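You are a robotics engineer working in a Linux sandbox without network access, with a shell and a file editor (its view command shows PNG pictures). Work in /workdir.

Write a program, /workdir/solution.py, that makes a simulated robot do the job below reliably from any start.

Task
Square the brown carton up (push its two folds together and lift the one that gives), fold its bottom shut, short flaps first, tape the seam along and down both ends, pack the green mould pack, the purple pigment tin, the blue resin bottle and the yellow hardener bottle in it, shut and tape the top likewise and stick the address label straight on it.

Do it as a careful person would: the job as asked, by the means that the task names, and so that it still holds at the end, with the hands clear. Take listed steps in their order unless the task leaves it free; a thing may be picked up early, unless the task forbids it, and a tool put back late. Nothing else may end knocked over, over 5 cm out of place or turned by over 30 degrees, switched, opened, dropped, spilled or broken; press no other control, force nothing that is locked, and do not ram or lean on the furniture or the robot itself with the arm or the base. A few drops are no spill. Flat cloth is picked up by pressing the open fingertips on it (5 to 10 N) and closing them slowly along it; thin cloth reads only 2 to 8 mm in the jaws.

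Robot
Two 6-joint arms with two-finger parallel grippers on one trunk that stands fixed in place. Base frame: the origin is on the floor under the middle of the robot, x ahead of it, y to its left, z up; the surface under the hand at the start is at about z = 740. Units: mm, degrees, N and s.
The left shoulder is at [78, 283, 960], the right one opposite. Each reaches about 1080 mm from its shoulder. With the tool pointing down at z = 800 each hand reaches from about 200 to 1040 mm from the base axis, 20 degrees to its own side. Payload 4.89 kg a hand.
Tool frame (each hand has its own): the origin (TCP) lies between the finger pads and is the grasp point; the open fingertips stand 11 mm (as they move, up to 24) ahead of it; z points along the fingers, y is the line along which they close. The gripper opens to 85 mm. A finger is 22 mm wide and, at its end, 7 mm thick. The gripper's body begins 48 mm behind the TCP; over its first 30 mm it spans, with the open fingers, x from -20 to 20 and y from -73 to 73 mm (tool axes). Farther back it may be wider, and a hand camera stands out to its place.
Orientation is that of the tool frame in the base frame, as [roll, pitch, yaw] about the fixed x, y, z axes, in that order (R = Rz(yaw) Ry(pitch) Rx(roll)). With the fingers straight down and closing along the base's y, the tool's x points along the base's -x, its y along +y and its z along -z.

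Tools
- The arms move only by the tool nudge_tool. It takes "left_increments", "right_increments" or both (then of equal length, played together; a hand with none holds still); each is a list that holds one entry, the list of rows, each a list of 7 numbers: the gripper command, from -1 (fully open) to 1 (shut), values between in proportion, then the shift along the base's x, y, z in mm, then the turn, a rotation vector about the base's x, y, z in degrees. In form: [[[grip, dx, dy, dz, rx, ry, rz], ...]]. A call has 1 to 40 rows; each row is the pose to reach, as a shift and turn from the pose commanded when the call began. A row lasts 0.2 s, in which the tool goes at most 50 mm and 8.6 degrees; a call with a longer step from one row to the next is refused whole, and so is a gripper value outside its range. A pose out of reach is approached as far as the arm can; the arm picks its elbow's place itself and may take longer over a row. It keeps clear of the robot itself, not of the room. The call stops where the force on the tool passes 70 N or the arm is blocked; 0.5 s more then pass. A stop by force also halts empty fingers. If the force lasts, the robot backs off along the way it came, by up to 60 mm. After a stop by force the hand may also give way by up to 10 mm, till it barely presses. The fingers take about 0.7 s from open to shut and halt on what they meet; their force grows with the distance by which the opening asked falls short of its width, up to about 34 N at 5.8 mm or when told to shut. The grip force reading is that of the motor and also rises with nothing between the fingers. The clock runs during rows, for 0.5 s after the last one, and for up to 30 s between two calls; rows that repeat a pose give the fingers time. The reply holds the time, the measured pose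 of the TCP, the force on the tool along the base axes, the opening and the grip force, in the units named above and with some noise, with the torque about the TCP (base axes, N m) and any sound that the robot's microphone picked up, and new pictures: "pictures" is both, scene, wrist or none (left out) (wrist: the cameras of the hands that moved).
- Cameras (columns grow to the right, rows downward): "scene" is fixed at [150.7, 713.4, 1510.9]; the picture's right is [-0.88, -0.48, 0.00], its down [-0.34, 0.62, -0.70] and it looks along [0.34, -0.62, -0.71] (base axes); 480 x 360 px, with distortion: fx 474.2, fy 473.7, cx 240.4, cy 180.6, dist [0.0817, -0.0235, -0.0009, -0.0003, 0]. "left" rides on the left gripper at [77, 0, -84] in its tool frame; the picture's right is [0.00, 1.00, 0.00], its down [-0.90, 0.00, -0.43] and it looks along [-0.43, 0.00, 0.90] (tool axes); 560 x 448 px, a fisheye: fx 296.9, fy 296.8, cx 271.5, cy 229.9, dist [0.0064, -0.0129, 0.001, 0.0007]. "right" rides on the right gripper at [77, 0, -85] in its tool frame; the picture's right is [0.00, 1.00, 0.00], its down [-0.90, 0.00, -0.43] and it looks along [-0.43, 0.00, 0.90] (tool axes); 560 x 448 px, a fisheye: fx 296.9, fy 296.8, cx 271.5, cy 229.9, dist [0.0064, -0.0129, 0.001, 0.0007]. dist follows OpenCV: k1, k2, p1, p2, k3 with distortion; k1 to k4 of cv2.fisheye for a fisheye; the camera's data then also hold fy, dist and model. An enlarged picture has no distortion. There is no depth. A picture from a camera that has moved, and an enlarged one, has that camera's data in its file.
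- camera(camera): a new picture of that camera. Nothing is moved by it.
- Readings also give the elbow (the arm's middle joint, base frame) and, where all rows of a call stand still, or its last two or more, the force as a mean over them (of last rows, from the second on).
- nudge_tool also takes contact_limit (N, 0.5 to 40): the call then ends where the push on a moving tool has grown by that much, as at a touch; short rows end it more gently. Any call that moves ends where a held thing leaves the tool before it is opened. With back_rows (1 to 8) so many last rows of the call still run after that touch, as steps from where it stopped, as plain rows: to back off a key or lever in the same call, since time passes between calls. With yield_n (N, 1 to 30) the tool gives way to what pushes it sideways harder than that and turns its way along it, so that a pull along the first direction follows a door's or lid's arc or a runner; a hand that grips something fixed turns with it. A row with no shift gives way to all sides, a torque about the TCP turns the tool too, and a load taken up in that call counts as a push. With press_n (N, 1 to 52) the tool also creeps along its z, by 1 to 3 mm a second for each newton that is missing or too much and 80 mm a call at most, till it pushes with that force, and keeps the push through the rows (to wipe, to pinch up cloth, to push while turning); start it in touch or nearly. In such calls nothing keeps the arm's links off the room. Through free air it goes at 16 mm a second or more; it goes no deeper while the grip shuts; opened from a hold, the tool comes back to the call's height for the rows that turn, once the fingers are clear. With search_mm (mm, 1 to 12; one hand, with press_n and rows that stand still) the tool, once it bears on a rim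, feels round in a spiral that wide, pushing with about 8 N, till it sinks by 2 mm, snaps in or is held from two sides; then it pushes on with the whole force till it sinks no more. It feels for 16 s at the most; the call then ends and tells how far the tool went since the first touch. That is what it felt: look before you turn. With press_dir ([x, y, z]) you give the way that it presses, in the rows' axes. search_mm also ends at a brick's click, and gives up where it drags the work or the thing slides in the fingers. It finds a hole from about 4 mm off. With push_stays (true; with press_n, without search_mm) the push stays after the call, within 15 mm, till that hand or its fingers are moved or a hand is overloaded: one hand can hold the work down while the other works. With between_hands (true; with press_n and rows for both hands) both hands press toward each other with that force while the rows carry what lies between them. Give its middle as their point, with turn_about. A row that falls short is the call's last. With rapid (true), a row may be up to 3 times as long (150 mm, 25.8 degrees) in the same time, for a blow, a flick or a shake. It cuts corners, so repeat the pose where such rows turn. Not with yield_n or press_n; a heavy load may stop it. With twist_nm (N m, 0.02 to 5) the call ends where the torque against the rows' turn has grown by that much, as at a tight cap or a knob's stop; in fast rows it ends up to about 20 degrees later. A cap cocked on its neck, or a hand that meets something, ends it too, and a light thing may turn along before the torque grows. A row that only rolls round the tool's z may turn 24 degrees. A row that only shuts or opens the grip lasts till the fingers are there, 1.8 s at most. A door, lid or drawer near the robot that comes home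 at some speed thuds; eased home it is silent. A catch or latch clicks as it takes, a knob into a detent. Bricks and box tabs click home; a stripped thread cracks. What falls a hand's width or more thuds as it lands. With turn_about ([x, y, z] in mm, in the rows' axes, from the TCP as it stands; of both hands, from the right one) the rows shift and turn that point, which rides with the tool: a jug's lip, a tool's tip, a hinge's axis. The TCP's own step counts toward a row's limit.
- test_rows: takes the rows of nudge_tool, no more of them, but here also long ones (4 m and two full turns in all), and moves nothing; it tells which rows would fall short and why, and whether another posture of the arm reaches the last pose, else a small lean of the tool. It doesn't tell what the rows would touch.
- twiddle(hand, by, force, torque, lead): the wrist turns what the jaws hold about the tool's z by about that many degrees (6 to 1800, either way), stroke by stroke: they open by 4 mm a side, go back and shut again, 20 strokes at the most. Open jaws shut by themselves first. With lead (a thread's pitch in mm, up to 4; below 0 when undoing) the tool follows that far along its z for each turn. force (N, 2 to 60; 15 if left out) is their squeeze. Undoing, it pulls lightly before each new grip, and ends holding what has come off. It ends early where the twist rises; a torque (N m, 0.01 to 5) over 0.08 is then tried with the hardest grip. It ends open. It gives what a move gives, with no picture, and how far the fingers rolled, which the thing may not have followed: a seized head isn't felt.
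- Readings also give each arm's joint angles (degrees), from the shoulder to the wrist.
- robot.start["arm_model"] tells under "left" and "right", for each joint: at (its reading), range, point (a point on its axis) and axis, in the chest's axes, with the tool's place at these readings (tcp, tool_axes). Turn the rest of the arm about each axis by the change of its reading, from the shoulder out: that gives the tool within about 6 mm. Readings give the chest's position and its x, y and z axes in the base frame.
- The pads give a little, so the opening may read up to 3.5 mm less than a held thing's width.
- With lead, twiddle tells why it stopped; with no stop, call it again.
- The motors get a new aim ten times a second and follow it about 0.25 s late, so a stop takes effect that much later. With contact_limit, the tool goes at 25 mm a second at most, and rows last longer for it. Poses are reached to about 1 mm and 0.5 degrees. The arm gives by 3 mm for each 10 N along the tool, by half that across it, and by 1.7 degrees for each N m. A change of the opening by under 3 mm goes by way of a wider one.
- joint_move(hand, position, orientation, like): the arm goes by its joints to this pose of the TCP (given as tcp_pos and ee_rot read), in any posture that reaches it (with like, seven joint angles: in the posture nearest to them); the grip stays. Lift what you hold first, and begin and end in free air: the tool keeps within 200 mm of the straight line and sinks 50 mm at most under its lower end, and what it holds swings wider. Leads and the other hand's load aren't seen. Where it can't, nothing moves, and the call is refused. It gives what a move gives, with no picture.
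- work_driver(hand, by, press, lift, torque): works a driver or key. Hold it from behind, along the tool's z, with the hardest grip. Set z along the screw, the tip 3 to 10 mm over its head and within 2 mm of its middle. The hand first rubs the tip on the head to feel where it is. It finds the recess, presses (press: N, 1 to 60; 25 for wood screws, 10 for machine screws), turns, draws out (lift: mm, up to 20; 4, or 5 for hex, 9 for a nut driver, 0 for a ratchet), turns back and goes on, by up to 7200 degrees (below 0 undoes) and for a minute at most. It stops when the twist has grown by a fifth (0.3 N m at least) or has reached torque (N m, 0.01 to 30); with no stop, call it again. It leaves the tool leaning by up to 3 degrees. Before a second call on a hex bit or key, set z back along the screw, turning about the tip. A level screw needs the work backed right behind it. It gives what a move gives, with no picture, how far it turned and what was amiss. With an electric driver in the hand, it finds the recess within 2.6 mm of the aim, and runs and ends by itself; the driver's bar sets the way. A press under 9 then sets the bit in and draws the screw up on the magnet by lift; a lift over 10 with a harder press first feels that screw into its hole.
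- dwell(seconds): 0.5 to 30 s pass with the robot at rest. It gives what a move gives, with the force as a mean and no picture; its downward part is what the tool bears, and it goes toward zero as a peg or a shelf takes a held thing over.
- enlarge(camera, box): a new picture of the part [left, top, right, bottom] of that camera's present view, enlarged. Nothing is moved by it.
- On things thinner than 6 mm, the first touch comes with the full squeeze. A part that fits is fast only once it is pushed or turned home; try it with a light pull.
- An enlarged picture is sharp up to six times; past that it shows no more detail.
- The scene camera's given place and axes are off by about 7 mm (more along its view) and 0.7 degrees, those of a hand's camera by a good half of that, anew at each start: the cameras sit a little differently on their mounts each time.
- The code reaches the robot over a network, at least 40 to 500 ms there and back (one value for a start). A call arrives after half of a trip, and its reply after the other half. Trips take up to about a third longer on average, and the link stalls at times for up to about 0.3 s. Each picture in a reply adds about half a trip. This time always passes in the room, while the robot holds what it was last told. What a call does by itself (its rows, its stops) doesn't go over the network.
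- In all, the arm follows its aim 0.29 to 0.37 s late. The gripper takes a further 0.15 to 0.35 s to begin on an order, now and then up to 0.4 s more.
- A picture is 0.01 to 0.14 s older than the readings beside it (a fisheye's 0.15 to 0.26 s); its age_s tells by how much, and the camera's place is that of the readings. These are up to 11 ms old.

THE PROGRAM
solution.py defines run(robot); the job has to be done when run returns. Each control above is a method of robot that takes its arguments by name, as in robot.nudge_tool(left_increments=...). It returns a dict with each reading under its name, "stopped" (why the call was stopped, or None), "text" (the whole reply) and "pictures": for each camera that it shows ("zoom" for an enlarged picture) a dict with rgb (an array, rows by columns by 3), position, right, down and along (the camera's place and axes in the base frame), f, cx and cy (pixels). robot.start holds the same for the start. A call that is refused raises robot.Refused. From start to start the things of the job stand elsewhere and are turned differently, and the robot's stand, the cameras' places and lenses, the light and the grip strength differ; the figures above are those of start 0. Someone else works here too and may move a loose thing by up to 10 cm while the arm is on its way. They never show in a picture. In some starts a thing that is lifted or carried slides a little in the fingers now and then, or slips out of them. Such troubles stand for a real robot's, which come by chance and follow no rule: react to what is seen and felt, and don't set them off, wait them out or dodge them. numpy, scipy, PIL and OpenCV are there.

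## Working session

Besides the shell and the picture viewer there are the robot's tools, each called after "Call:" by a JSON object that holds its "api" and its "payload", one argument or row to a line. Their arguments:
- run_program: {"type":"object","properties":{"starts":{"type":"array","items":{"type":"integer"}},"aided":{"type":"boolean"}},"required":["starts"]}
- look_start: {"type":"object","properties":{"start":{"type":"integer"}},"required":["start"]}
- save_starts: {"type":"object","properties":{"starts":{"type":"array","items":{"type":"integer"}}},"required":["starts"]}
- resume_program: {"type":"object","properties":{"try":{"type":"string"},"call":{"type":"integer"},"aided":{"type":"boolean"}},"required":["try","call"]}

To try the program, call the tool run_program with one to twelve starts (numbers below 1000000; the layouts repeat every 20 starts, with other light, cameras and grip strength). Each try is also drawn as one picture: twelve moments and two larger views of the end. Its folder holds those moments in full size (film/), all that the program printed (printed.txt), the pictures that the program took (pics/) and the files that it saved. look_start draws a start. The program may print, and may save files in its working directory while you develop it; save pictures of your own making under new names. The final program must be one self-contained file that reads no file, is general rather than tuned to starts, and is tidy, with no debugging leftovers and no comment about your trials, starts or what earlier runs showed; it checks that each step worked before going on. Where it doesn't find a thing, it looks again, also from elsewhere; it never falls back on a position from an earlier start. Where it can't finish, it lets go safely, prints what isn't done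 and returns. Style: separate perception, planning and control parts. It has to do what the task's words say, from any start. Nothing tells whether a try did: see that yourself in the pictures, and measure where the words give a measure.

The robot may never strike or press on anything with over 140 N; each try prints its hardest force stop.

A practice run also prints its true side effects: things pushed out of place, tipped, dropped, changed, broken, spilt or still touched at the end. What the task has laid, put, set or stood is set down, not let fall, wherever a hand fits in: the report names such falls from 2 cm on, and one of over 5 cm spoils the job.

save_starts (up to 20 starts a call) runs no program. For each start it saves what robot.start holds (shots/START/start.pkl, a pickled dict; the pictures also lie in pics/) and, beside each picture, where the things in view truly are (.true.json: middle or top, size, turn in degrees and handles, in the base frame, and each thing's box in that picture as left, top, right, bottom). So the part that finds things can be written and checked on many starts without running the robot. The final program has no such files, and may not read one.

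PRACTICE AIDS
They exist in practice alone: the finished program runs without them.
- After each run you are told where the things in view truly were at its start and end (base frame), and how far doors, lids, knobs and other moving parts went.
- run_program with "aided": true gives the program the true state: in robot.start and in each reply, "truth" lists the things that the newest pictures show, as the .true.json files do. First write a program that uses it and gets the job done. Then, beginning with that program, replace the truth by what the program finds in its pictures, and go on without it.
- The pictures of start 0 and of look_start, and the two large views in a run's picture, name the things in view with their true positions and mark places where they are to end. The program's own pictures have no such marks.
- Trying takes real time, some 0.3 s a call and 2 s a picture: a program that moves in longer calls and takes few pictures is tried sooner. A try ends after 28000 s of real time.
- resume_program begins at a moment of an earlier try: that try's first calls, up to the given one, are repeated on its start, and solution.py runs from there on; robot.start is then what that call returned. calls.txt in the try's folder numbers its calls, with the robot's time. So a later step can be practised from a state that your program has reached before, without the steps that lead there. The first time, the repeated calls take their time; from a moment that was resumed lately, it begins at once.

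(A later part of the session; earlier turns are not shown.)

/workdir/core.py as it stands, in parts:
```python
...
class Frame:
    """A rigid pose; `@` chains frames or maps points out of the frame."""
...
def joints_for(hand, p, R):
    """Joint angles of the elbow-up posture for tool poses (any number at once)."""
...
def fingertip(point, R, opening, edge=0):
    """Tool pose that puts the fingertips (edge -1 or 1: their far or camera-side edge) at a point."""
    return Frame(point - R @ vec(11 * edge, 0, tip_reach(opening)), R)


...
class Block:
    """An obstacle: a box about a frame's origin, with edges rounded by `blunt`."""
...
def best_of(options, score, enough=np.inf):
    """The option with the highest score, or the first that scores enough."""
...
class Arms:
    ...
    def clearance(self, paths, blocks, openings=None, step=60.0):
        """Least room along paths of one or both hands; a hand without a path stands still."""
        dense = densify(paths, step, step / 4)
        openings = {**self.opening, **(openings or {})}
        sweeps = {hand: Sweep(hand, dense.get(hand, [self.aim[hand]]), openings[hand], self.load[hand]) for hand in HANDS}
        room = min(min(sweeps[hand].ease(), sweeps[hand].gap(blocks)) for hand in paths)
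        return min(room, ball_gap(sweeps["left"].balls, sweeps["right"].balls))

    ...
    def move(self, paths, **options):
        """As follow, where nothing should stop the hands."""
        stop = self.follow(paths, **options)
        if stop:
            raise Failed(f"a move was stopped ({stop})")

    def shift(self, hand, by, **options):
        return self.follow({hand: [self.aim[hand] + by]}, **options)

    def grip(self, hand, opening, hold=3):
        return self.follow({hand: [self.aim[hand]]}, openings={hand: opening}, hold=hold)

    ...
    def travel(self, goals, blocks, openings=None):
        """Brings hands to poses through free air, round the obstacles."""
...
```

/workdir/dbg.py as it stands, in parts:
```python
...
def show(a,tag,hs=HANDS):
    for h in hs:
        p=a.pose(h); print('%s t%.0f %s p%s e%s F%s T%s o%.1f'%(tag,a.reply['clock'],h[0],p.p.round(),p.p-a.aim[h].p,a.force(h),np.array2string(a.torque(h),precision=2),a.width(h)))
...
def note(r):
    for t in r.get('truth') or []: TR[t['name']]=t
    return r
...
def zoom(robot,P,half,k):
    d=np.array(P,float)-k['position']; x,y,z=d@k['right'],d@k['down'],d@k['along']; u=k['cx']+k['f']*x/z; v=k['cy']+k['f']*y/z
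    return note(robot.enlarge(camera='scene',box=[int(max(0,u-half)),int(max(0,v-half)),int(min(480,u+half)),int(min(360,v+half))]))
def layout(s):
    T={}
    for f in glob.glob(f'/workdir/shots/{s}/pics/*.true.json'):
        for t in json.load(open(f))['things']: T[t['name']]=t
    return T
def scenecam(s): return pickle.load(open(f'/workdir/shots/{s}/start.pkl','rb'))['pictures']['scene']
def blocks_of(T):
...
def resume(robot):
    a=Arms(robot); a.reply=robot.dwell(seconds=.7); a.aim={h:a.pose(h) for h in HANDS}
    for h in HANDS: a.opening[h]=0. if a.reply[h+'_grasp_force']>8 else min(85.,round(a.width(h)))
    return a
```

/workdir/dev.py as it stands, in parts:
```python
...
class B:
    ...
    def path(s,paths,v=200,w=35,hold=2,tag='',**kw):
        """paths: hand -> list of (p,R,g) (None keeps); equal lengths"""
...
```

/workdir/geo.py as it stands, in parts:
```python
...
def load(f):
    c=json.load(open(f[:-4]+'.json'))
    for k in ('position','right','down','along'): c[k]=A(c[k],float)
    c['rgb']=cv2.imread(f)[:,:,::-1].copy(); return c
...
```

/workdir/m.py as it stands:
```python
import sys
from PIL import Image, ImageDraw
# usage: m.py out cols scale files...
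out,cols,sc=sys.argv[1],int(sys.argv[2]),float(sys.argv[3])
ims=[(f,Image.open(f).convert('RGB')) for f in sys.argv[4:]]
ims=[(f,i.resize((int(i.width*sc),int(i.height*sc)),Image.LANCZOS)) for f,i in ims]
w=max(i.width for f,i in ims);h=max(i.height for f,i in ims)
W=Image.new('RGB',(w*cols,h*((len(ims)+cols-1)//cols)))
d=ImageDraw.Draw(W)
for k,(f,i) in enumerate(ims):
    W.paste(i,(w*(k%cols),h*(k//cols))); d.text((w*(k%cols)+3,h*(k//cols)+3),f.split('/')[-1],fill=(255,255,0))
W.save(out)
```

Call:
{"api": "resume_program", "payload": {
  "try": "038_start3",
  "call": 376,
  "aided": true
}}

```text
start 3: the program ran to its end; ended at 850 s after 8 calls; force stops 0; side effects: none; picture: runs/039_start3/film.png
truly, at the start (base frame, mm): brown carton middle [484.0, 70.0, 742.0], turned -93.0 degrees; green mould pack middle [357.0, -225.0, 761.0], turned -91.0 degrees; brown carton inside top [440.0, 72.0, 808.0], turned -93.0 degrees; purple pigment tin middle [335.0, -40.0, 756.0], turned 156.0 degrees; blue resin bottle middle [656.0, -36.0, 780.0], turned -128.0 degrees; yellow hardener bottle middle [556.0, -219.0, 775.0], turned -7.0 degrees; address label middle [655.0, -194.0, 815.0], turned -86.0 degrees; upper cottage storey middle [535.0, -308.0, 767.0], turned -110.0 degrees; red cottage roof middle [632.0, -338.0, 771.0], turned -90.0 degrees; lower cottage storey middle [457.0, -353.0, 763.0], turned -75.0 degrees; red tape gun middle [503.0, 263.0, 769.0], turned 3.0 degrees; label feeder middle [735.0, -189.0, 808.0], turned -86.0 degrees; garden base middle [532.0, -538.0, 753.0], turned -90.0 degrees; red turret top middle [382.0, -293.0, 754.0], turned -90.0 degrees; brown carton left top flap middle [566.0, 96.0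, 748.0], turned to 0.0 degrees (shut 90.0, open 0.0); battery tea light middle [372.0, -373.0, 757.0], turned -90.0 degrees
truly, at the end (base frame, mm): brown carton middle [496.0, 90.0, 792.0], turned -1.0 degrees; address label middle [655.0, -194.0, 815.0], turned -86.0 degrees; upper cottage storey middle [535.0, -308.0, 767.0], turned -110.0 degrees; brown carton back wall middle [493.0, -44.0, 792.0], turned to 90.3 degrees (shut 90.0, open 0.0); brown carton back top flap middle [494.0, -10.0, 843.0], turned to 90.1 degrees (shut 90.0, open 0.0); lower cottage storey middle [457.0, -353.0, 763.0], turned -75.0 degrees; red turret top middle [382.0, -293.0, 754.0], turned -90.0 degrees; red cottage roof middle [632.0, -338.0, 771.0], turned -90.0 degrees; brown carton right top flap middle [558.0, 22.0, 839.0], turned to 90.0 degrees (shut 90.0, open 0.0); label feeder middle [735.0, -189.0, 808.0], turned -86.0 degrees; brown carton right wall middle [591.0, 21.0, 792.0], turned to 89.7 degrees (shut 90.0, open 0.0); brown carton left top flap middle [431.0, 25.0, 839.0], turned to 90.0 degrees (shut 90.0, open 0.0); battery tea light middle [372.0, -373.0, 757.0], turned -90.0 degrees; brown carton front top flap middle [495.0, 57.0, 843.0], turned to 90.3 degrees (shut 90.0, open 0.0); brown carton left wall middle [398.0, 25.0, 792.0], turned to 89.7 degrees (shut 90.0, open 0.0); fir tree middle [377.0, -456.0, 773.0], turned -90.0 degrees
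truly, parts that move: brown carton left top flap turns from 90 (shut) to 0 (open) degrees: 0 at the start, 0 to 90 on the way, 90 at the end; brown carton back top flap turns from 90 (shut) to 0 (open) degrees: 22.3 at the start, 22.3 to 90.3 on the way, 90.1 at the end; brown carton back wall turns from 90 (shut) to 0 (open) degrees: 90.2 at the start, 90.2 to 90.3 on the way, 90.3 at the end; brown carton right wall turns from 90 (shut) to 0 (open) degrees: 89.8 at the start, 89.7 to 89.8 on the way, 89.7 at the end; brown carton right top flap turns from 90 (shut) to 0 (open) degrees: 84.8 at the start, 84.8 to 90 on the way, 90 at the end; brown carton front top flap turns from 90 (shut) to 0 (open) degrees: 18.9 at the start, 18.9 to 90.4 on the way, 90.3 at the end; brown carton left wall turns from 90 (shut) to 0 (open) degrees: 89.8 at the start, 89.7 to 89.8 on the way, 89.7 at the end; light switch rocker turns from -7 (shut) to 7 (open) degrees: 7 at the start, 7 to 7 on the way, 7 at the end
53.49240777824633
11.895668060642947
9.348569090097499
{'name': 'address label', 'centre': [655.0, -194.0, 815.0], 'size': [54.0, 100.0, 0.0], 'yaw': -86.0, 'tilt': 0, 'foot_top_z': [813.0, 816.0]}
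{'name': 'label feeder', 'centre': [735.0, -189.0, 808.0], 'size': [72.0, 140.0, 136.0], 'yaw': -86.0, 'tilt': 0, 'foot_top_z': [740.0, 876.0]}
```

```bash
cd /workdir; ls runs/039_start3/pics; python3 m.py v/a.png 2 1.3 runs/039_start3/pics/*.png
```

```text
448_zoom.json
448_zoom.png
450_zoom.json
450_zoom.png
452_right.json
452_right.png
454_right.json
454_right.png
456_right.json
456_right.png
```

View /workdir/v/a.png

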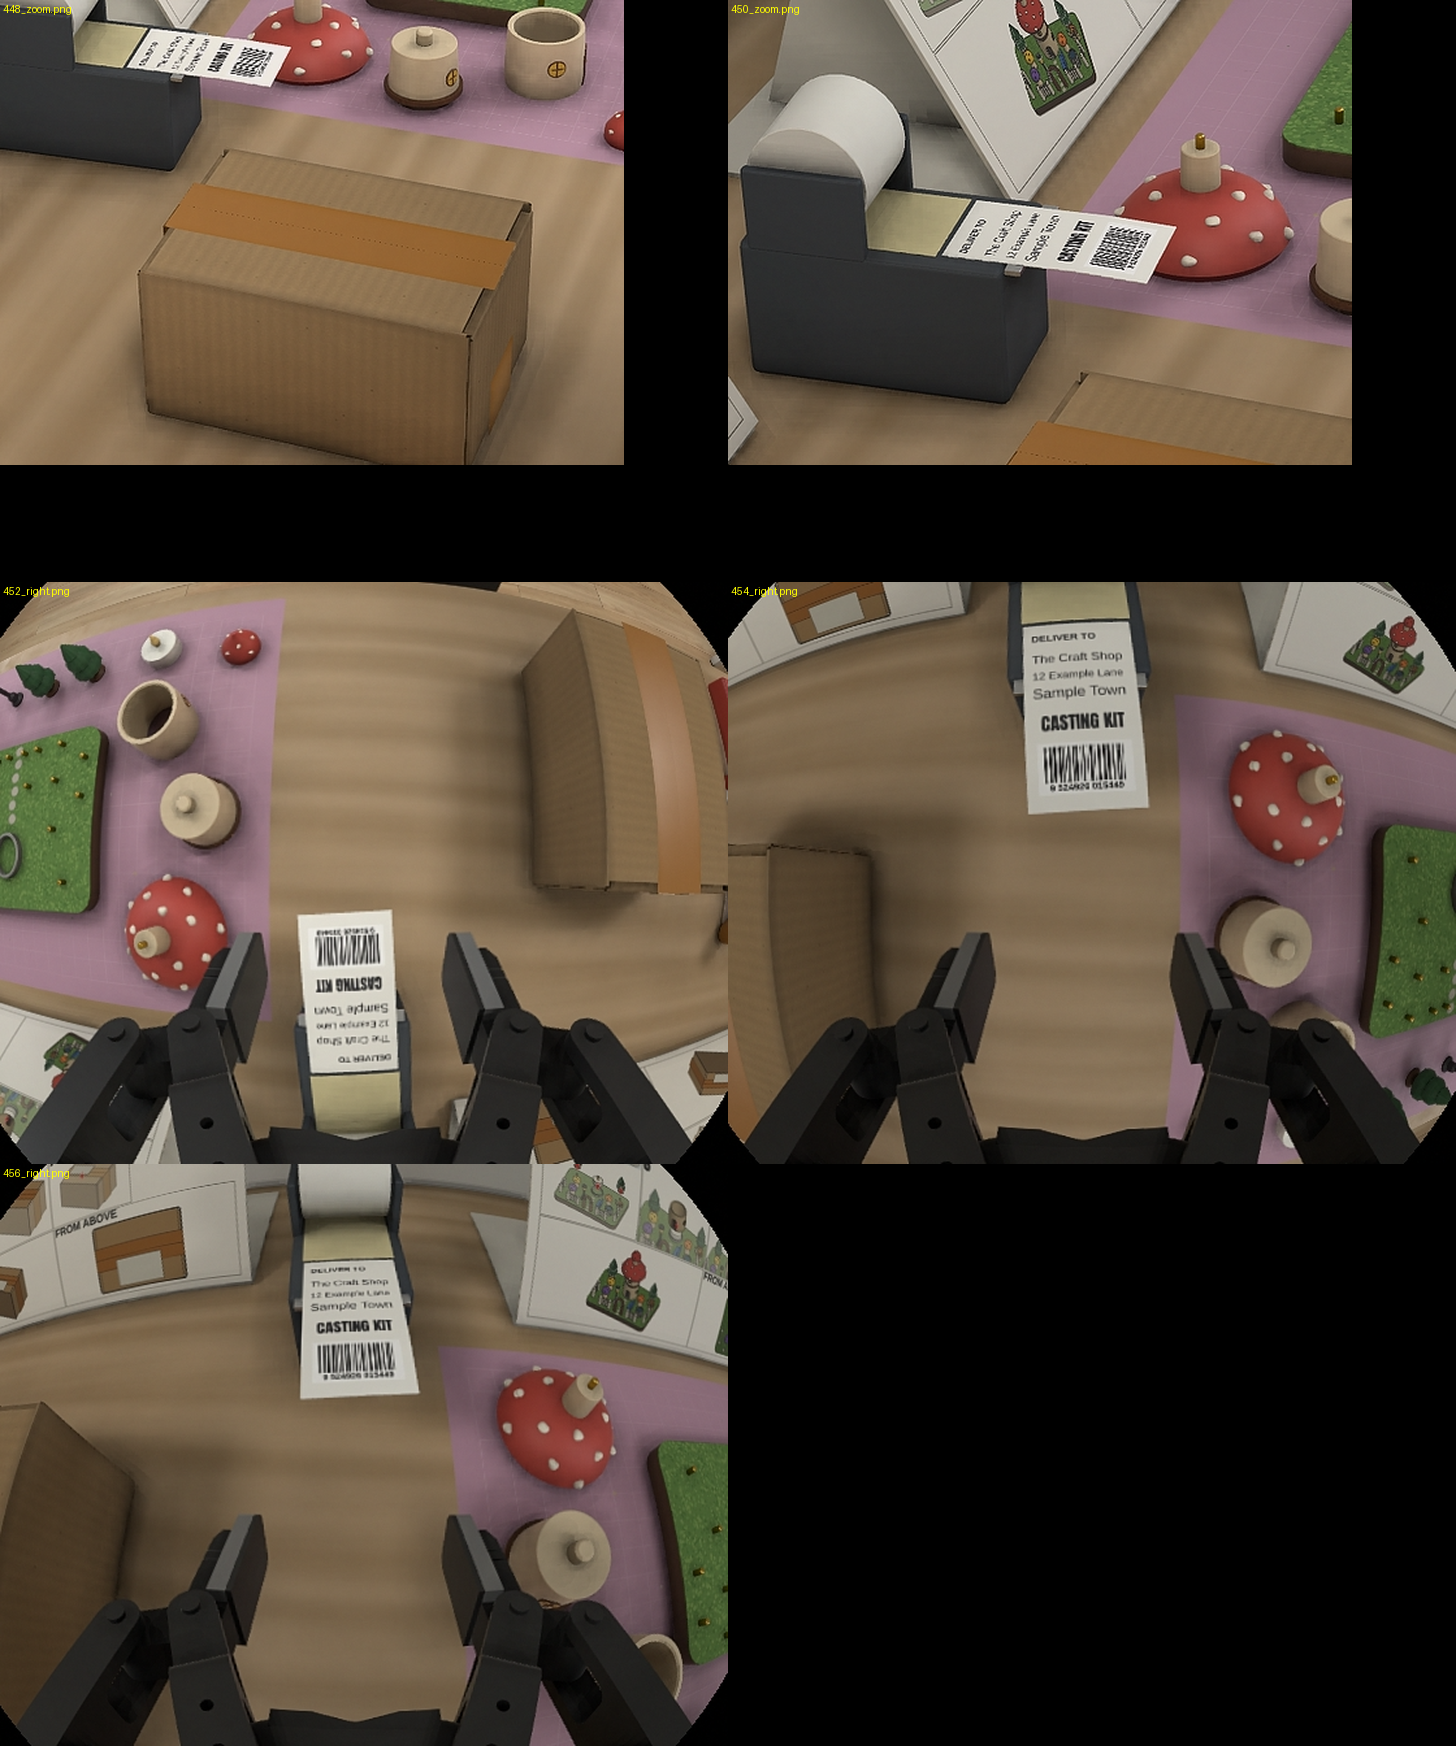

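```bash
cd /workdir
cat > solution.py <<'E'
import sys; sys.path.insert(0,'/workdir')
from job import *
def lab(r):
    note(r); print('   ',[ (t['centre'],t['yaw'],t['tilt'],t['size'],t['foot_top_z']) for t in r.get('truth') or [] if t['name']=='address label'],r.get('heard'))
def run(robot):
    a=resume(robot); k=scenecam(3); T=layout(3); Bd=blocks_of(T); Bd.pop('address label'); B=[b for n,b in Bd.items() if n.split()[-1] not in ('pack','tin','bottle')]
    K=Frame((494.5,23,792.5),rz(-1)); box=Block(K,(200,140,110))
    L=Frame((655,-194,814),rz(4))
    for be in (10,20,30,45):
        for s in (90,-90):
            P=L@fingertip(vec(-38,0,0),ry(be-90)@rz(s)@DOWN,0); Q=K@fingertip(vec(-38,-33,62),ry(be-90)@rz(s)@DOWN,0)
            print(be,s,a.clearance({'right':[P]},B+[box],{'right':30}),joints_for('right',P.p,P.R),a.clearance({'right':[Q]},B,{'right':30}),joints_for('right',Q.p,Q.R))
    be=25; s=90
    P=L@fingertip(vec(-38,0,0),ry(be-90)@rz(s)@DOWN,0)
    a.travel({'right':P+-40*L.R[:,0]},B+[box],{'right':30}); a.move({'right':[P]},speed=50,hold=1); show(a,'at',['right'])
    lab(zoom(robot,(620,-194,815),30,k)); robot.camera(camera='right')
    a.grip('right',0,4); show(a,'shut',['right']); lab(zoom(robot,(620,-194,815),30,k)); robot.camera(camera='right')
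    a.load['right']=np.zeros((1,4))
    for i in range(3):
        print(a.shift('right',-20*L.R[:,0]+2*Z,speed=25,hold=2)); show(a,'pull',['right']); lab(zoom(robot,(620-20*i,-194,815),30,k))
    robot.camera(camera='right')
E
```

```text
(no output)
```

Call:
{"api": "resume_program", "payload": {
  "try": "038_start3",
  "call": 376,
  "aided": true
}}

```text
start 3: the program ran to its end; ended at 856 s after 15 calls; force stops 0; side effects: parcel label is still touched; picture: runs/040_start3/film.png
truly, at the start (base frame, mm): brown carton middle [484.0, 70.0, 742.0], turned -93.0 degrees; green mould pack middle [357.0, -225.0, 761.0], turned -91.0 degrees; brown carton inside top [440.0, 72.0, 808.0], turned -93.0 degrees; purple pigment tin middle [335.0, -40.0, 756.0], turned 156.0 degrees; blue resin bottle middle [656.0, -36.0, 780.0], turned -128.0 degrees; yellow hardener bottle middle [556.0, -219.0, 775.0], turned -7.0 degrees; address label middle [655.0, -194.0, 815.0], turned -86.0 degrees; upper cottage storey middle [535.0, -308.0, 767.0], turned -110.0 degrees; red cottage roof middle [632.0, -338.0, 771.0], turned -90.0 degrees; lower cottage storey middle [457.0, -353.0, 763.0], turned -75.0 degrees; red tape gun middle [503.0, 263.0, 769.0], turned 3.0 degrees; label feeder middle [735.0, -189.0, 808.0], turned -86.0 degrees; garden base middle [532.0, -538.0, 753.0], turned -90.0 degrees; red turret top middle [382.0, -293.0, 754.0], turned -90.0 degrees; brown carton left top flap middle [566.0, 96.0, 748.0], turned to 0.0 degrees (shut 90.0, open 0.0); battery tea light middle [372.0, -373.0, 757.0], turned -90.0 degrees
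truly, at the end (base frame, mm): brown carton middle [496.0, 90.0, 792.0], turned -1.0 degrees; address label middle [587.0, -198.0, 795.0], turned -86.0 degrees; upper cottage storey middle [535.0, -308.0, 767.0], turned -110.0 degrees; brown carton back wall middle [493.0, -44.0, 792.0], turned to 90.3 degrees (shut 90.0, open 0.0); red cottage roof middle [632.0, -338.0, 771.0], turned -90.0 degrees; lower cottage storey middle [457.0, -353.0, 763.0], turned -75.0 degrees; red turret top middle [382.0, -293.0, 754.0], turned -90.0 degrees; brown carton back top flap middle [494.0, -10.0, 843.0], turned to 90.1 degrees (shut 90.0, open 0.0); label feeder middle [733.0, -189.0, 808.0], turned -87.0 degrees; brown carton right top flap middle [558.0, 22.0, 839.0], turned to 90.0 degrees (shut 90.0, open 0.0); brown carton right wall middle [591.0, 21.0, 792.0], turned to 89.7 degrees (shut 90.0, open 0.0); battery tea light middle [381.0, -374.0, 757.0], turned -92.0 degrees; brown carton left top flap middle [431.0, 25.0, 839.0], turned to 90.0 degrees (shut 90.0, open 0.0); brown carton front top flap middle [495.0, 57.0, 843.0], turned to 90.3 degrees (shut 90.0, open 0.0); brown carton left wall middle [398.0, 25.0, 792.0], turned to 89.7 degrees (shut 90.0, open 0.0); garden base middle [532.0, -538.0, 753.0], turned -90.0 degrees
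truly, parts that move: brown carton left top flap turns from 90 (shut) to 0 (open) degrees: 0 at the start, 0 to 90 on the way, 90 at the end; brown carton back top flap turns from 90 (shut) to 0 (open) degrees: 90.1 at the start, 90.1 to 90.1 on the way, 90.1 at the end; brown carton back wall turns from 90 (shut) to 0 (open) degrees: 90.3 at the start, 90.3 to 90.3 on the way, 90.3 at the end; brown carton right top flap turns from 90 (shut) to 0 (open) degrees: 90 at the start, 90 to 90 on the way, 90 at the end; brown carton front top flap turns from 90 (shut) to 0 (open) degrees: 90.3 at the start, 90.3 to 90.3 on the way, 90.3 at the end; brown carton left wall turns from 90 (shut) to 0 (open) degrees: 89.7 at the start, 89.7 to 89.7 on the way, 89.7 at the end; brown carton right wall turns from 90 (shut) to 0 (open) degrees: 89.7 at the start, 89.7 to 89.7 on the way, 89.7 at the end; brown carton front bottom flap turns from 90 (shut) to 0 (open) degrees: 90 at the start, 90 to 90 on the way, 90 at the end
10 90 -44.770594225775824 [ 12.9  63.7 125.8 269.4  98.7 -88.4] -47.88475746884305 [ 54.2  56.3 119.  248.1 144.  -76. ]
10 -90 -44.77059422577571 [ 12.9  63.7 125.8 269.4  98.7  91.6] -47.88475746884325 [ 54.2  56.3 119.  248.1 144.  104. ]
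20 90 -4.853763898650072 [ 12.6  55.4 130.3 255.6  98.1 -87. ] 0.6465405838098377 [ 52.9  47.2 124.8 230.3 139.4 -64.9]
20 -90 -4.853763898650072 [ 12.6  55.4 130.3 255.6  98.1  93. ] 0.6465405838098377 [ 52.9  47.2 124.8 230.3 139.4 115.1]
30 90 38.44684283949158 [ 12.1  46.5 132.8 239.   97.  -85.9] 8.017105781322684 [ 50.8  38.1 127.8 212.9 132.9 -57.6]
30 -90 38.44684283949158 [ 12.1  46.5 132.8 239.   97.   94.1] 31.65048649831924 [ 50.8  38.1 127.8 212.9 132.9 122.4]
45 90 33.44879035190657 [ 11.3  34.  132.  210.8  95.1 -84.8] 26.07556867958253 [ 46.5  26.6 127.7 188.3 121.4 -52.3]
45 -90 33.44879035190657 [ 11.3  34.  132.  210.8  95.1  95.2] 49.34130587059941 [ 46.5  26.6 127.7 188.3 121.4 127.7]
at t844 r p[ 596. -199.  821.] e[ 0.9 -1.  -2.7] F[0.3 0.  0.4] T[-0.02  0.01 -0.04] o29.7
    [([655.0, -194.0, 815.0], -86.0, 0, [54.0, 100.0, 0.0], [813.0, 816.0])] None
shut t847 r p[ 596. -200.  826.] e[ 0.6 -1.3  2. ] F[-0.6 -2.9  8.8] T[ 0.05 -0.33 -0.05] o3.5
    [([655.0, -194.0, 818.0], -86.0, 0, [54.0, 100.0, 0.0], [814.0, 821.0])] None
None
pull t850 r p[ 575. -200.  822.] e[-0.1 -0.6 -4.6] F[ 0.2 -0.1  1.2] T[0.05 0.01 0.03] o0.4
    [([632.0, -195.0, 812.0], -86.0, 10, [54.0, 100.0, 0.0], [802.0, 822.0])] None
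None
pull t852 r p[ 555. -200.  826.] e[-0.3  0.7 -2.3] F[-0.7 -0.4  0.1] T[-0.02 -0.01  0.02] o0.4
    [([607.0, -195.0, 794.0], -86.0, 35, [54.0, 100.0, 0.0], [767.0, 822.0])] None
None
pull t855 r p[ 536. -203.  826.] e[-0.1 -0.4 -4.2] F[-0.7 -0.4  0. ] T[ 0.04 -0.01 -0.02] o0.4
    [([587.0, -198.0, 795.0], -86.0, 35, [54.0, 100.0, 0.0], [768.0, 822.0])] None
```

```bash
cd /workdir; ls runs/040_start3/pics/*.png; python3 m.py v/a.png 3 1 runs/040_start3/pics/*.png
```

```text
runs/040_start3/pics/449_zoom.png
runs/040_start3/pics/453_zoom.png
runs/040_start3/pics/454_right.png
runs/040_start3/pics/456_zoom.png
runs/040_start3/pics/457_right.png
runs/040_start3/pics/459_zoom.png
runs/040_start3/pics/461_zoom.png
runs/040_start3/pics/463_zoom.png
runs/040_start3/pics/464_right.png
```

View /workdir/v/a.png

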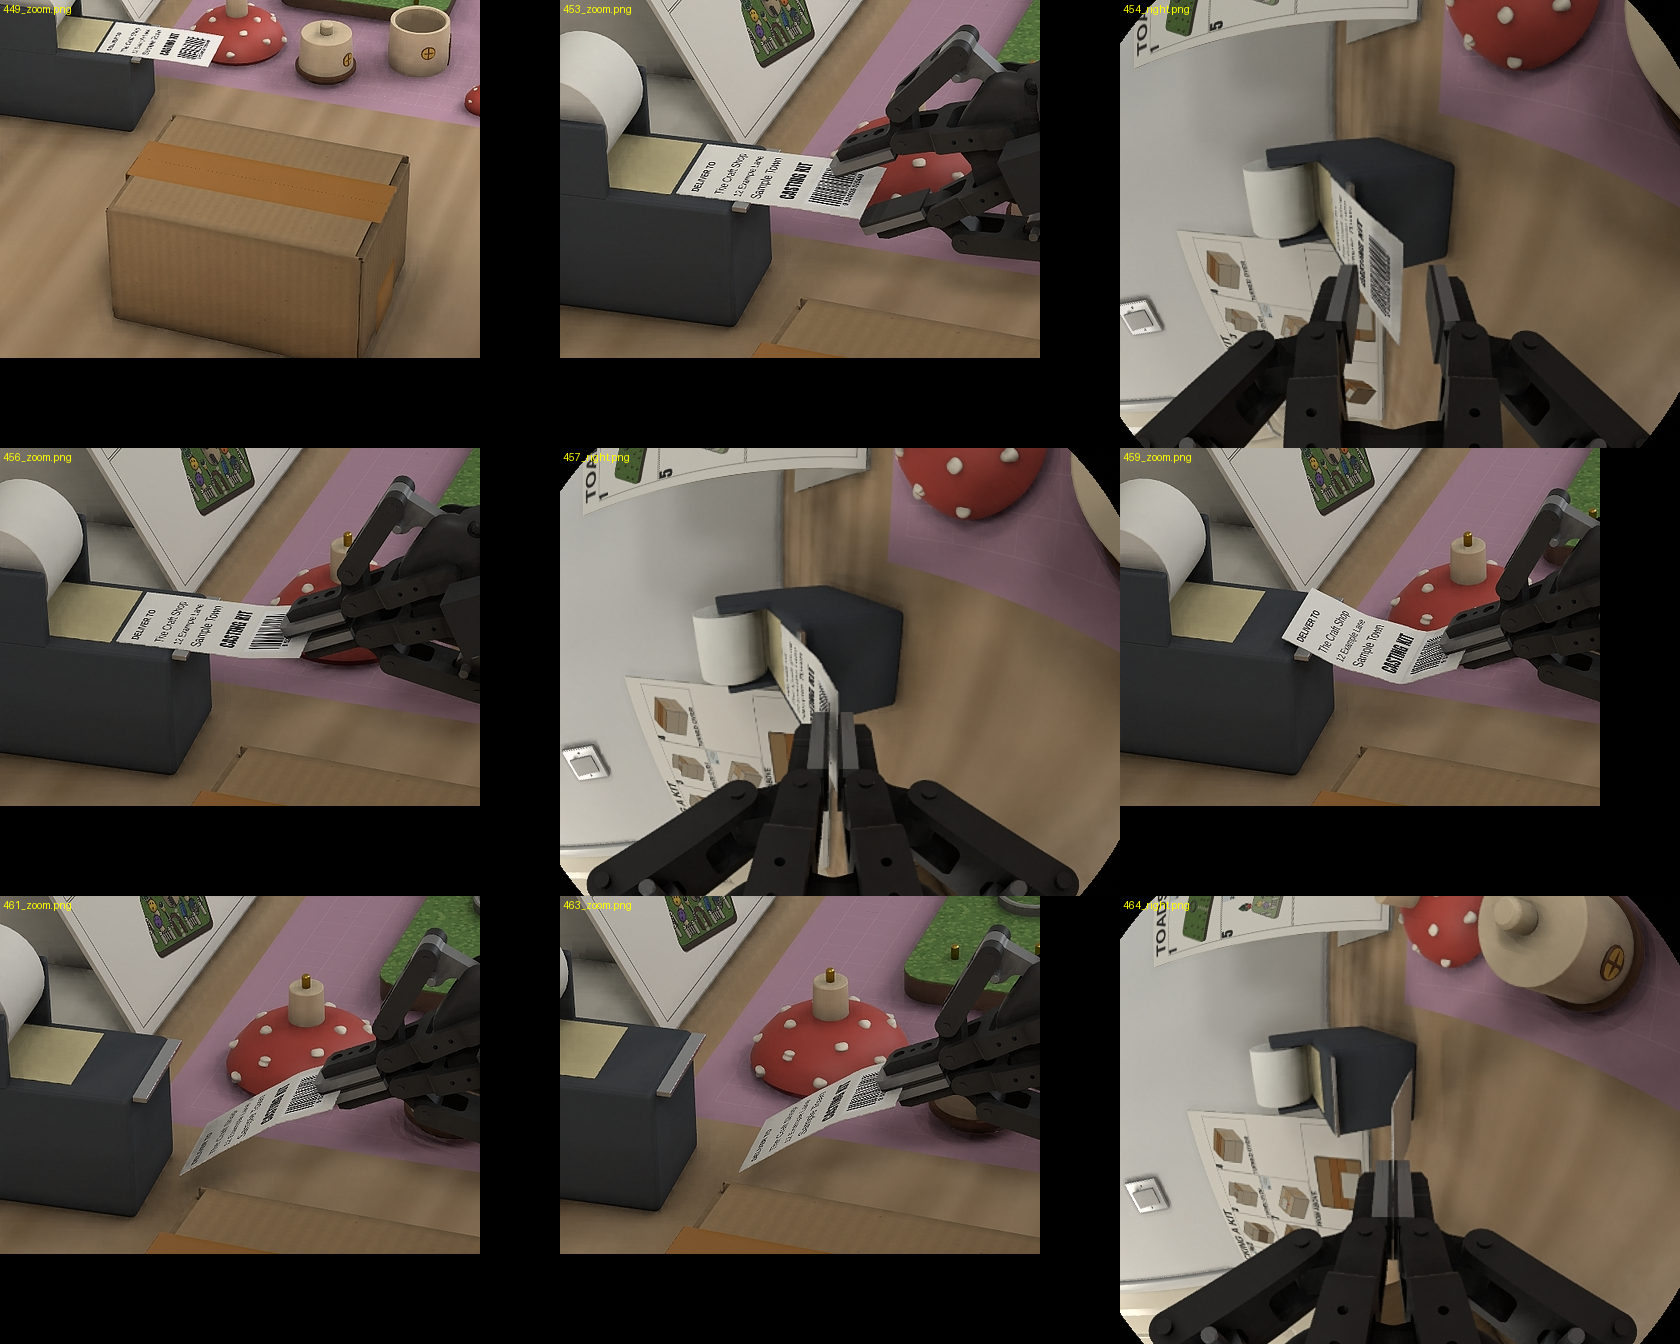

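```bash
cd /workdir
tail -2 runs/040_start3/calls.txt; cat > solution.py <<'E'
import sys; sys.path.insert(0,'/workdir')
from job import *
def lab(r):
    note(r); print('   ',[ (t['centre'],t['yaw'],t['tilt'],t['size'],t['foot_top_z']) for t in r.get('truth') or [] if t['name']=='address label'],r.get('heard'))
def run(robot):
    a=resume(robot); k=scenecam(3); T=layout(3); Bd=blocks_of(T); Bd.pop('address label'); B=[b for n,b in Bd.items() if n.split()[-1] not in ('pack','tin','bottle')]
    K=Frame((494.5,23,792.5),rz(-1)); box=Block(K,(200,140,106))
    a.load['right']=np.zeros((1,4))
    a.shift('right',130*Z)
    S=K@Frame((0,-33,53)); look=lambda:lab(zoom(robot,S.p+15*Z,32,k))
    H=lambda x,z,be=32:S@fingertip(vec(x,0,z)-21*vec(cos(be),0,-sin(be)),ry(be-90)@rz(90)@DOWN,0)
    a.travel({'right':H(0,80)},B+[box]); look()
    for ang in (46,38,25,12,4,1):
        a.move({'right':[H(50-66*cos(ang),66*sin(ang))]},speed=40,hold=2); show(a,ang,['right']); look()
    a.grip('right',20,3); show(a,'open',['right']); look()
    a.load['right']=None
    for i in range(3):
        a.shift('right',vec(-8,0,4),speed=30,hold=2); show(a,'back',['right']); look()
E
```

```text
390 855.0 s enlarge
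391 855.3 s camera
```

Call:
{"api": "resume_program", "payload": {
  "try": "040_start3",
  "call": 391,
  "aided": true
}}

```text
start 3: the program ran to its end; ended at 881 s after 24 calls; force stops 0; side effects: parcel label is still touched; picture: runs/041_start3/film.png
truly, at the start (base frame, mm): brown carton middle [484.0, 70.0, 742.0], turned -93.0 degrees; green mould pack middle [357.0, -225.0, 761.0], turned -91.0 degrees; brown carton inside top [440.0, 72.0, 808.0], turned -93.0 degrees; purple pigment tin middle [335.0, -40.0, 756.0], turned 156.0 degrees; blue resin bottle middle [656.0, -36.0, 780.0], turned -128.0 degrees; yellow hardener bottle middle [556.0, -219.0, 775.0], turned -7.0 degrees; address label middle [655.0, -194.0, 815.0], turned -86.0 degrees; upper cottage storey middle [535.0, -308.0, 767.0], turned -110.0 degrees; red cottage roof middle [632.0, -338.0, 771.0], turned -90.0 degrees; lower cottage storey middle [457.0, -353.0, 763.0], turned -75.0 degrees; red tape gun middle [503.0, 263.0, 769.0], turned 3.0 degrees; label feeder middle [735.0, -189.0, 808.0], turned -86.0 degrees; garden base middle [532.0, -538.0, 753.0], turned -90.0 degrees; red turret top middle [382.0, -293.0, 754.0], turned -90.0 degrees; brown carton left top flap middle [566.0, 96.0, 748.0], turned to 0.0 degrees (shut 90.0, open 0.0); battery tea light middle [372.0, -373.0, 757.0], turned -90.0 degrees
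truly, at the end (base frame, mm): brown carton middle [486.0, 80.0, 792.0], turned -11.0 degrees; address label middle [469.0, -16.0, 857.0], turned -102.0 degrees; brown carton left top flap middle [410.0, 27.0, 839.0], turned to 89.9 degrees (shut 90.0, open 0.0); brown carton back top flap middle [466.0, -19.0, 843.0], turned to 90.0 degrees (shut 90.0, open 0.0); brown carton front top flap middle [479.0, 48.0, 843.0], turned to 90.3 degrees (shut 90.0, open 0.0); brown carton left wall middle [378.0, 33.0, 792.0], turned to 89.7 degrees (shut 90.0, open 0.0); brown carton back wall middle [460.0, -51.0, 793.0], turned to 90.3 degrees (shut 90.0, open 0.0); brown carton right top flap middle [535.0, 2.0, 839.0], turned to 89.9 degrees (shut 90.0, open 0.0); brown carton right wall middle [568.0, -5.0, 792.0], turned to 89.7 degrees (shut 90.0, open 0.0); red turret top middle [382.0, -293.0, 754.0], turned -90.0 degrees; red tape gun middle [499.0, 267.0, 769.0], turned 4.0 degrees; upper cottage storey middle [535.0, -308.0, 767.0], turned -110.0 degrees; lower cottage storey middle [457.0, -353.0, 763.0], turned -75.0 degrees; label feeder middle [733.0, -189.0, 808.0], turned -87.0 degrees; battery tea light middle [381.0, -374.0, 757.0], turned -92.0 degrees; red cottage roof middle [632.0, -338.0, 771.0], turned -90.0 degrees
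truly, parts that move: brown carton left top flap turns from 90 (shut) to 0 (open) degrees: 0 at the start, 0 to 90 on the way, 89.9 at the end; brown carton back top flap turns from 90 (shut) to 0 (open) degrees: 90.1 at the start, 90 to 90.1 on the way, 90 at the end; brown carton back wall turns from 90 (shut) to 0 (open) degrees: 90.3 at the start, 90.3 to 90.3 on the way, 90.3 at the end; brown carton right top flap turns from 90 (shut) to 0 (open) degrees: 90 at the start, 89.9 to 90 on the way, 89.9 at the end; brown carton front top flap turns from 90 (shut) to 0 (open) degrees: 90.3 at the start, 90.3 to 90.3 on the way, 90.3 at the end; brown carton left wall turns from 90 (shut) to 0 (open) degrees: 89.7 at the start, 89.7 to 89.7 on the way, 89.7 at the end; brown carton right wall turns from 90 (shut) to 0 (open) degrees: 89.7 at the start, 89.7 to 89.7 on the way, 89.7 at the end; brown carton back bottom flap turns from 90 (shut) to 0 (open) degrees: 90 at the start, 89.9 to 90 on the way, 89.9 at the end
    [([504.0, -8.0, 914.0], -92.0, 41, [54.0, 100.0, 0.0], [882.0, 945.0])] None
46 t863 r p[460.  -8. 918.] e[0.1 0.9 1. ] F[ 0.2 -0.1 -0.5] T[-0.02  0.02 -0.01] o0.6
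    [([509.0, -8.0, 881.0], -92.0, 41, [54.0, 100.0, 0.0], [849.0, 912.0])] None
38 t865 r p[454. -10. 911.] e[ 0.4 -0.7  0.9] F[0.  0.8 0.4] T[ 0.03  0.02 -0.01] o0.6
    [([504.0, -9.0, 875.0], -92.0, 39, [54.0, 100.0, 0.0], [845.0, 905.0])] None
25 t867 r p[446.  -9. 898.] e[-0.2  0.4  0.3] F[ 0.  -0.8  0.4] T[0.   0.02 0.02] o0.6
    [([500.0, -8.0, 868.0], -92.0, 28, [54.0, 100.0, 0.0], [845.0, 892.0])] None
12 t869 r p[441.  -8. 884.] e[-0.4  0.9  0.6] F[ 0.  -0.7 -0.4] T[-0.02 -0.02 -0.01] o0.6
    [([497.0, -7.0, 861.0], -92.0, 18, [54.0, 100.0, 0.0], [845.0, 878.0])] None
4 t871 r p[440.  -8. 875.] e[0.2 0.6 0.7] F[ 0.4 -0.3 -0.4] T[0.03 0.04 0.  ] o0.6
    [([497.0, -8.0, 857.0], -91.0, 7, [54.0, 100.0, 0.0], [845.0, 869.0])] None
1 t873 r p[440.  -9. 872.] e[0.2 0.5 1. ] F[-0.4  0.5  1.3] T[0.05 0.   0.02] o0.6
    [([497.0, -8.0, 855.0], -91.0, 1, [54.0, 100.0, 0.0], [845.0, 866.0])] None
open t875 r p[440.  -9. 872.] e[0.4 0.5 1.2] F[ 1.4 -1.9  1.9] T[ 0.   -0.05  0.01] o19.2
    [([494.0, -8.0, 852.0], -92.0, 6, [54.0, 100.0, 0.0], [845.0, 859.0])] None
back t877 r p[432.  -9. 876.] e[0.1 0.2 2. ] F[ 0.5  0.  -0.8] T[0.   0.03 0.01] o20.0
    [([486.0, -11.0, 855.0], -95.0, 12, [54.0, 100.0, 0.0], [845.0, 864.0])] None
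back t879 r p[424.  -9. 880.] e[0.5 0.3 1. ] F[ 0.6 -0.9  0.1] T[-0.03 -0.02  0.03] o20.0
    [([478.0, -14.0, 856.0], -98.0, 15, [54.0, 100.0, 0.0], [845.0, 867.0])] None
back t881 r p[416.  -9. 882.] e[-0.1  0.1  0. ] F[-0.8 -0.3  0.3] T[-0.03  0.   -0.01] o20.0
    [([469.0, -16.0, 857.0], -102.0, 14, [54.0, 100.0, 0.0], [845.0, 869.0])] None
```

```bash
cd /workdir; python3 m.py v/a.png 4 0.9 runs/041_start3/pics/*zoom.png
```

```text
(no output)
```

View /workdir/v/a.png

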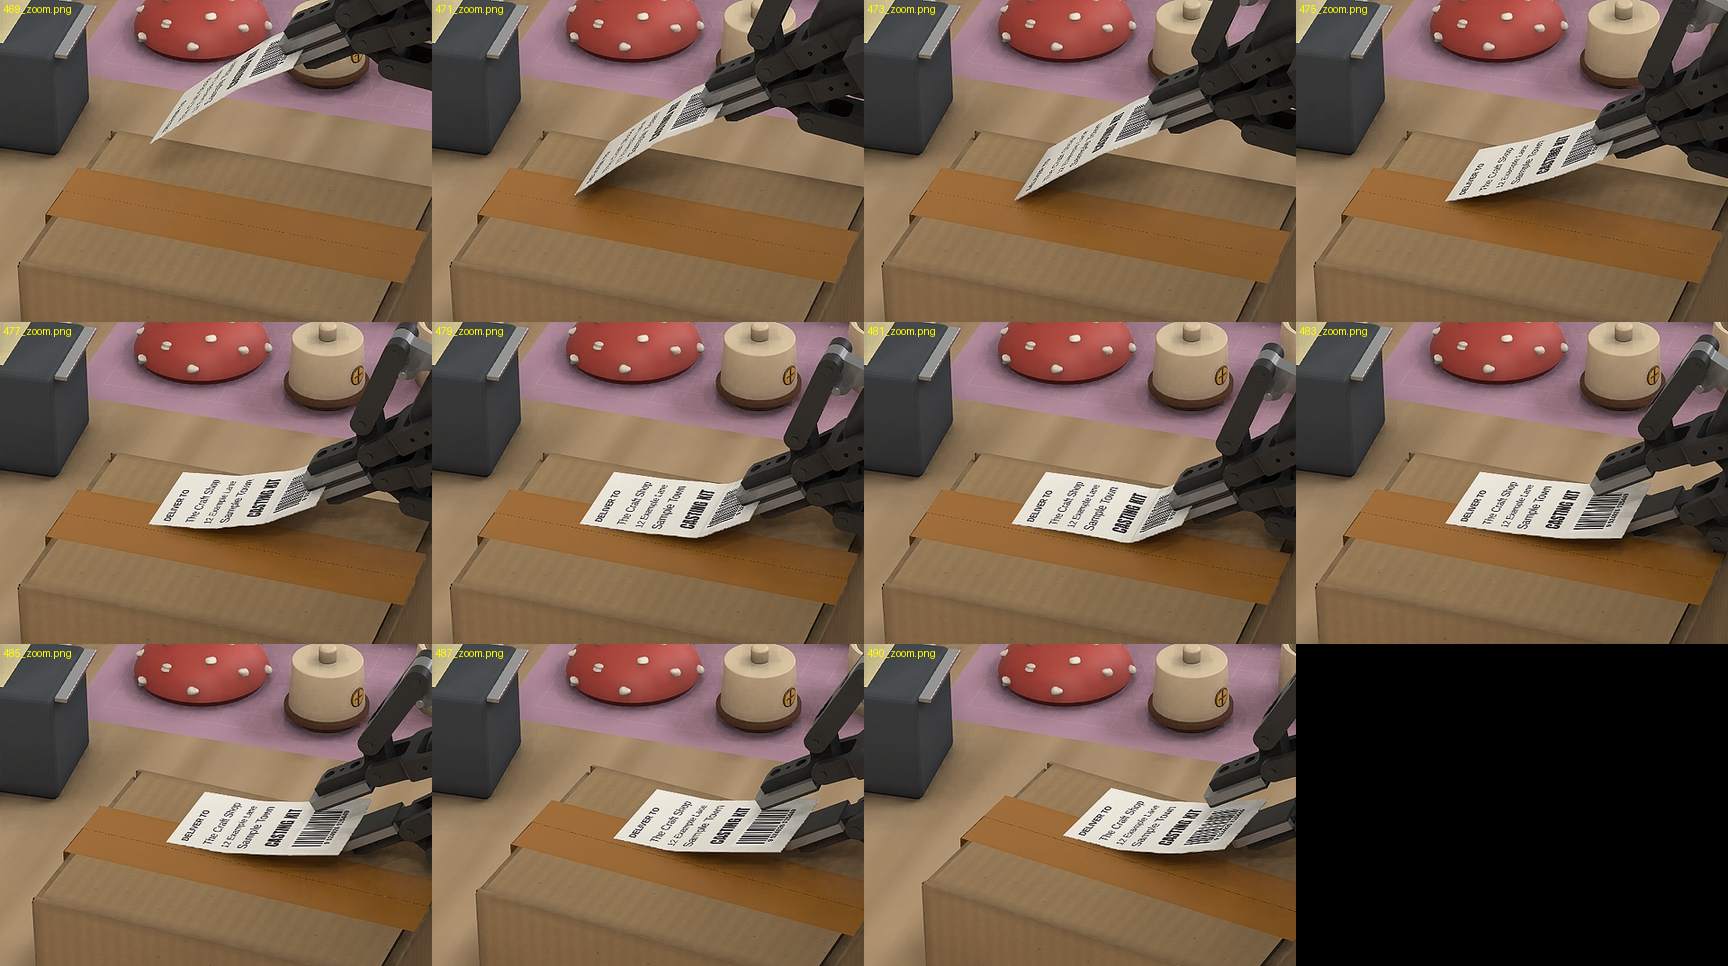

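```bash
cd /workdir; tail -26 runs/041_start3/calls.txt | tr '\n' ';'; cat > solution.py <<'E'
import sys; sys.path.insert(0,'/workdir')
from job import *
def lab(r):
    note(r); print('   ',[ (t['centre'],t['yaw'],t['tilt'],t['foot_top_z']) for t in r.get('truth') or [] if t['name']=='address label'],r.get('heard'))
def run(robot):
    a=resume(robot); k=scenecam(3); T=layout(3); Bd=blocks_of(T); Bd.pop('address label'); B=[b for n,b in Bd.items() if n.split()[-1] not in ('pack','tin','bottle')]
    K=Frame((494.5,23,792.5),rz(-1)); box=Block(K,(200,140,106))
    S=K@Frame((0,-33,53)); look=lambda:lab(zoom(robot,S.p+15*Z,32,k))
    opts=[(p,r,y) for p in (0,10,20,30) for r in (0,15,30) for y in (0,180,90,-90)]
    Lp=lambda x,z,o:S@fingertip(vec(x,0,z),ry(o[0])@rx(-o[1])@rz(o[2])@DOWN,20)
    for o in opts: print(o,round(a.clearance({'left':[Lp(17,80,o),Lp(17,0,o)]},B,{'left':20})),end='; ')
    o,sc=best_of([o for o in opts if o[0]<=10 and o[1]==0],lambda o:a.clearance({'left':[Lp(17,80,o),Lp(17,0,o)]},B,{'left':20})); print(o,sc)
    a.travel({'left':Lp(17,60,o)},B+[box],{'left':20}); a.move({'left':[Lp(17,10,o)]})
    print(a.shift('left',-20*Z,contact_limit=6,speed=15)); show(a,'press'); look()
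    a.grip('right',16,3); show(a,'open'); look()
    for i in range(4):
        a.shift('right',vec(-6,0,1),speed=30,hold=2); show(a,'back',['right']); look()
    a.shift('right',vec(-20,0,60)); a.shift('left',60*Z); look()
    a.travel({'right':Frame((450,-300,1050),DOWN)},B+[box]); look()
    for x in (-33,0,33):
        a.move({'left':[Lp(x,25,o),Lp(x,8,o)]}); print(a.shift('left',-20*Z,contact_limit=6,speed=15)); show(a,'press',['left']); a.shift('left',25*Z)
    a.travel({'left':Frame((470,50,1000),ry(25)@DOWN)},B+[box]); lab(robot.camera(camera='left')); look()
E
```

```text
390 855.0 s enlarge;391 855.3 s camera;392 856.9 s dwell;393 858.5 s nudge_tool;394 860.4 s nudge_tool;395 860.6 s enlarge;396 863.0 s nudge_tool;397 863.2 s enlarge;398 864.9 s nudge_tool;399 865.2 s enlarge;400 866.9 s nudge_tool;401 867.1 s enlarge;402 868.9 s nudge_tool;403 869.1 s enlarge;404 870.9 s nudge_tool;405 871.1 s enlarge;406 872.7 s nudge_tool;407 872.9 s enlarge;408 875.0 s nudge_tool;409 875.3 s enlarge;410 877.1 s nudge_tool;411 877.3 s enlarge;412 879.0 s nudge_tool;413 879.2 s enlarge;414 881.0 s nudge_tool;415 881.2 s enlarge;
```

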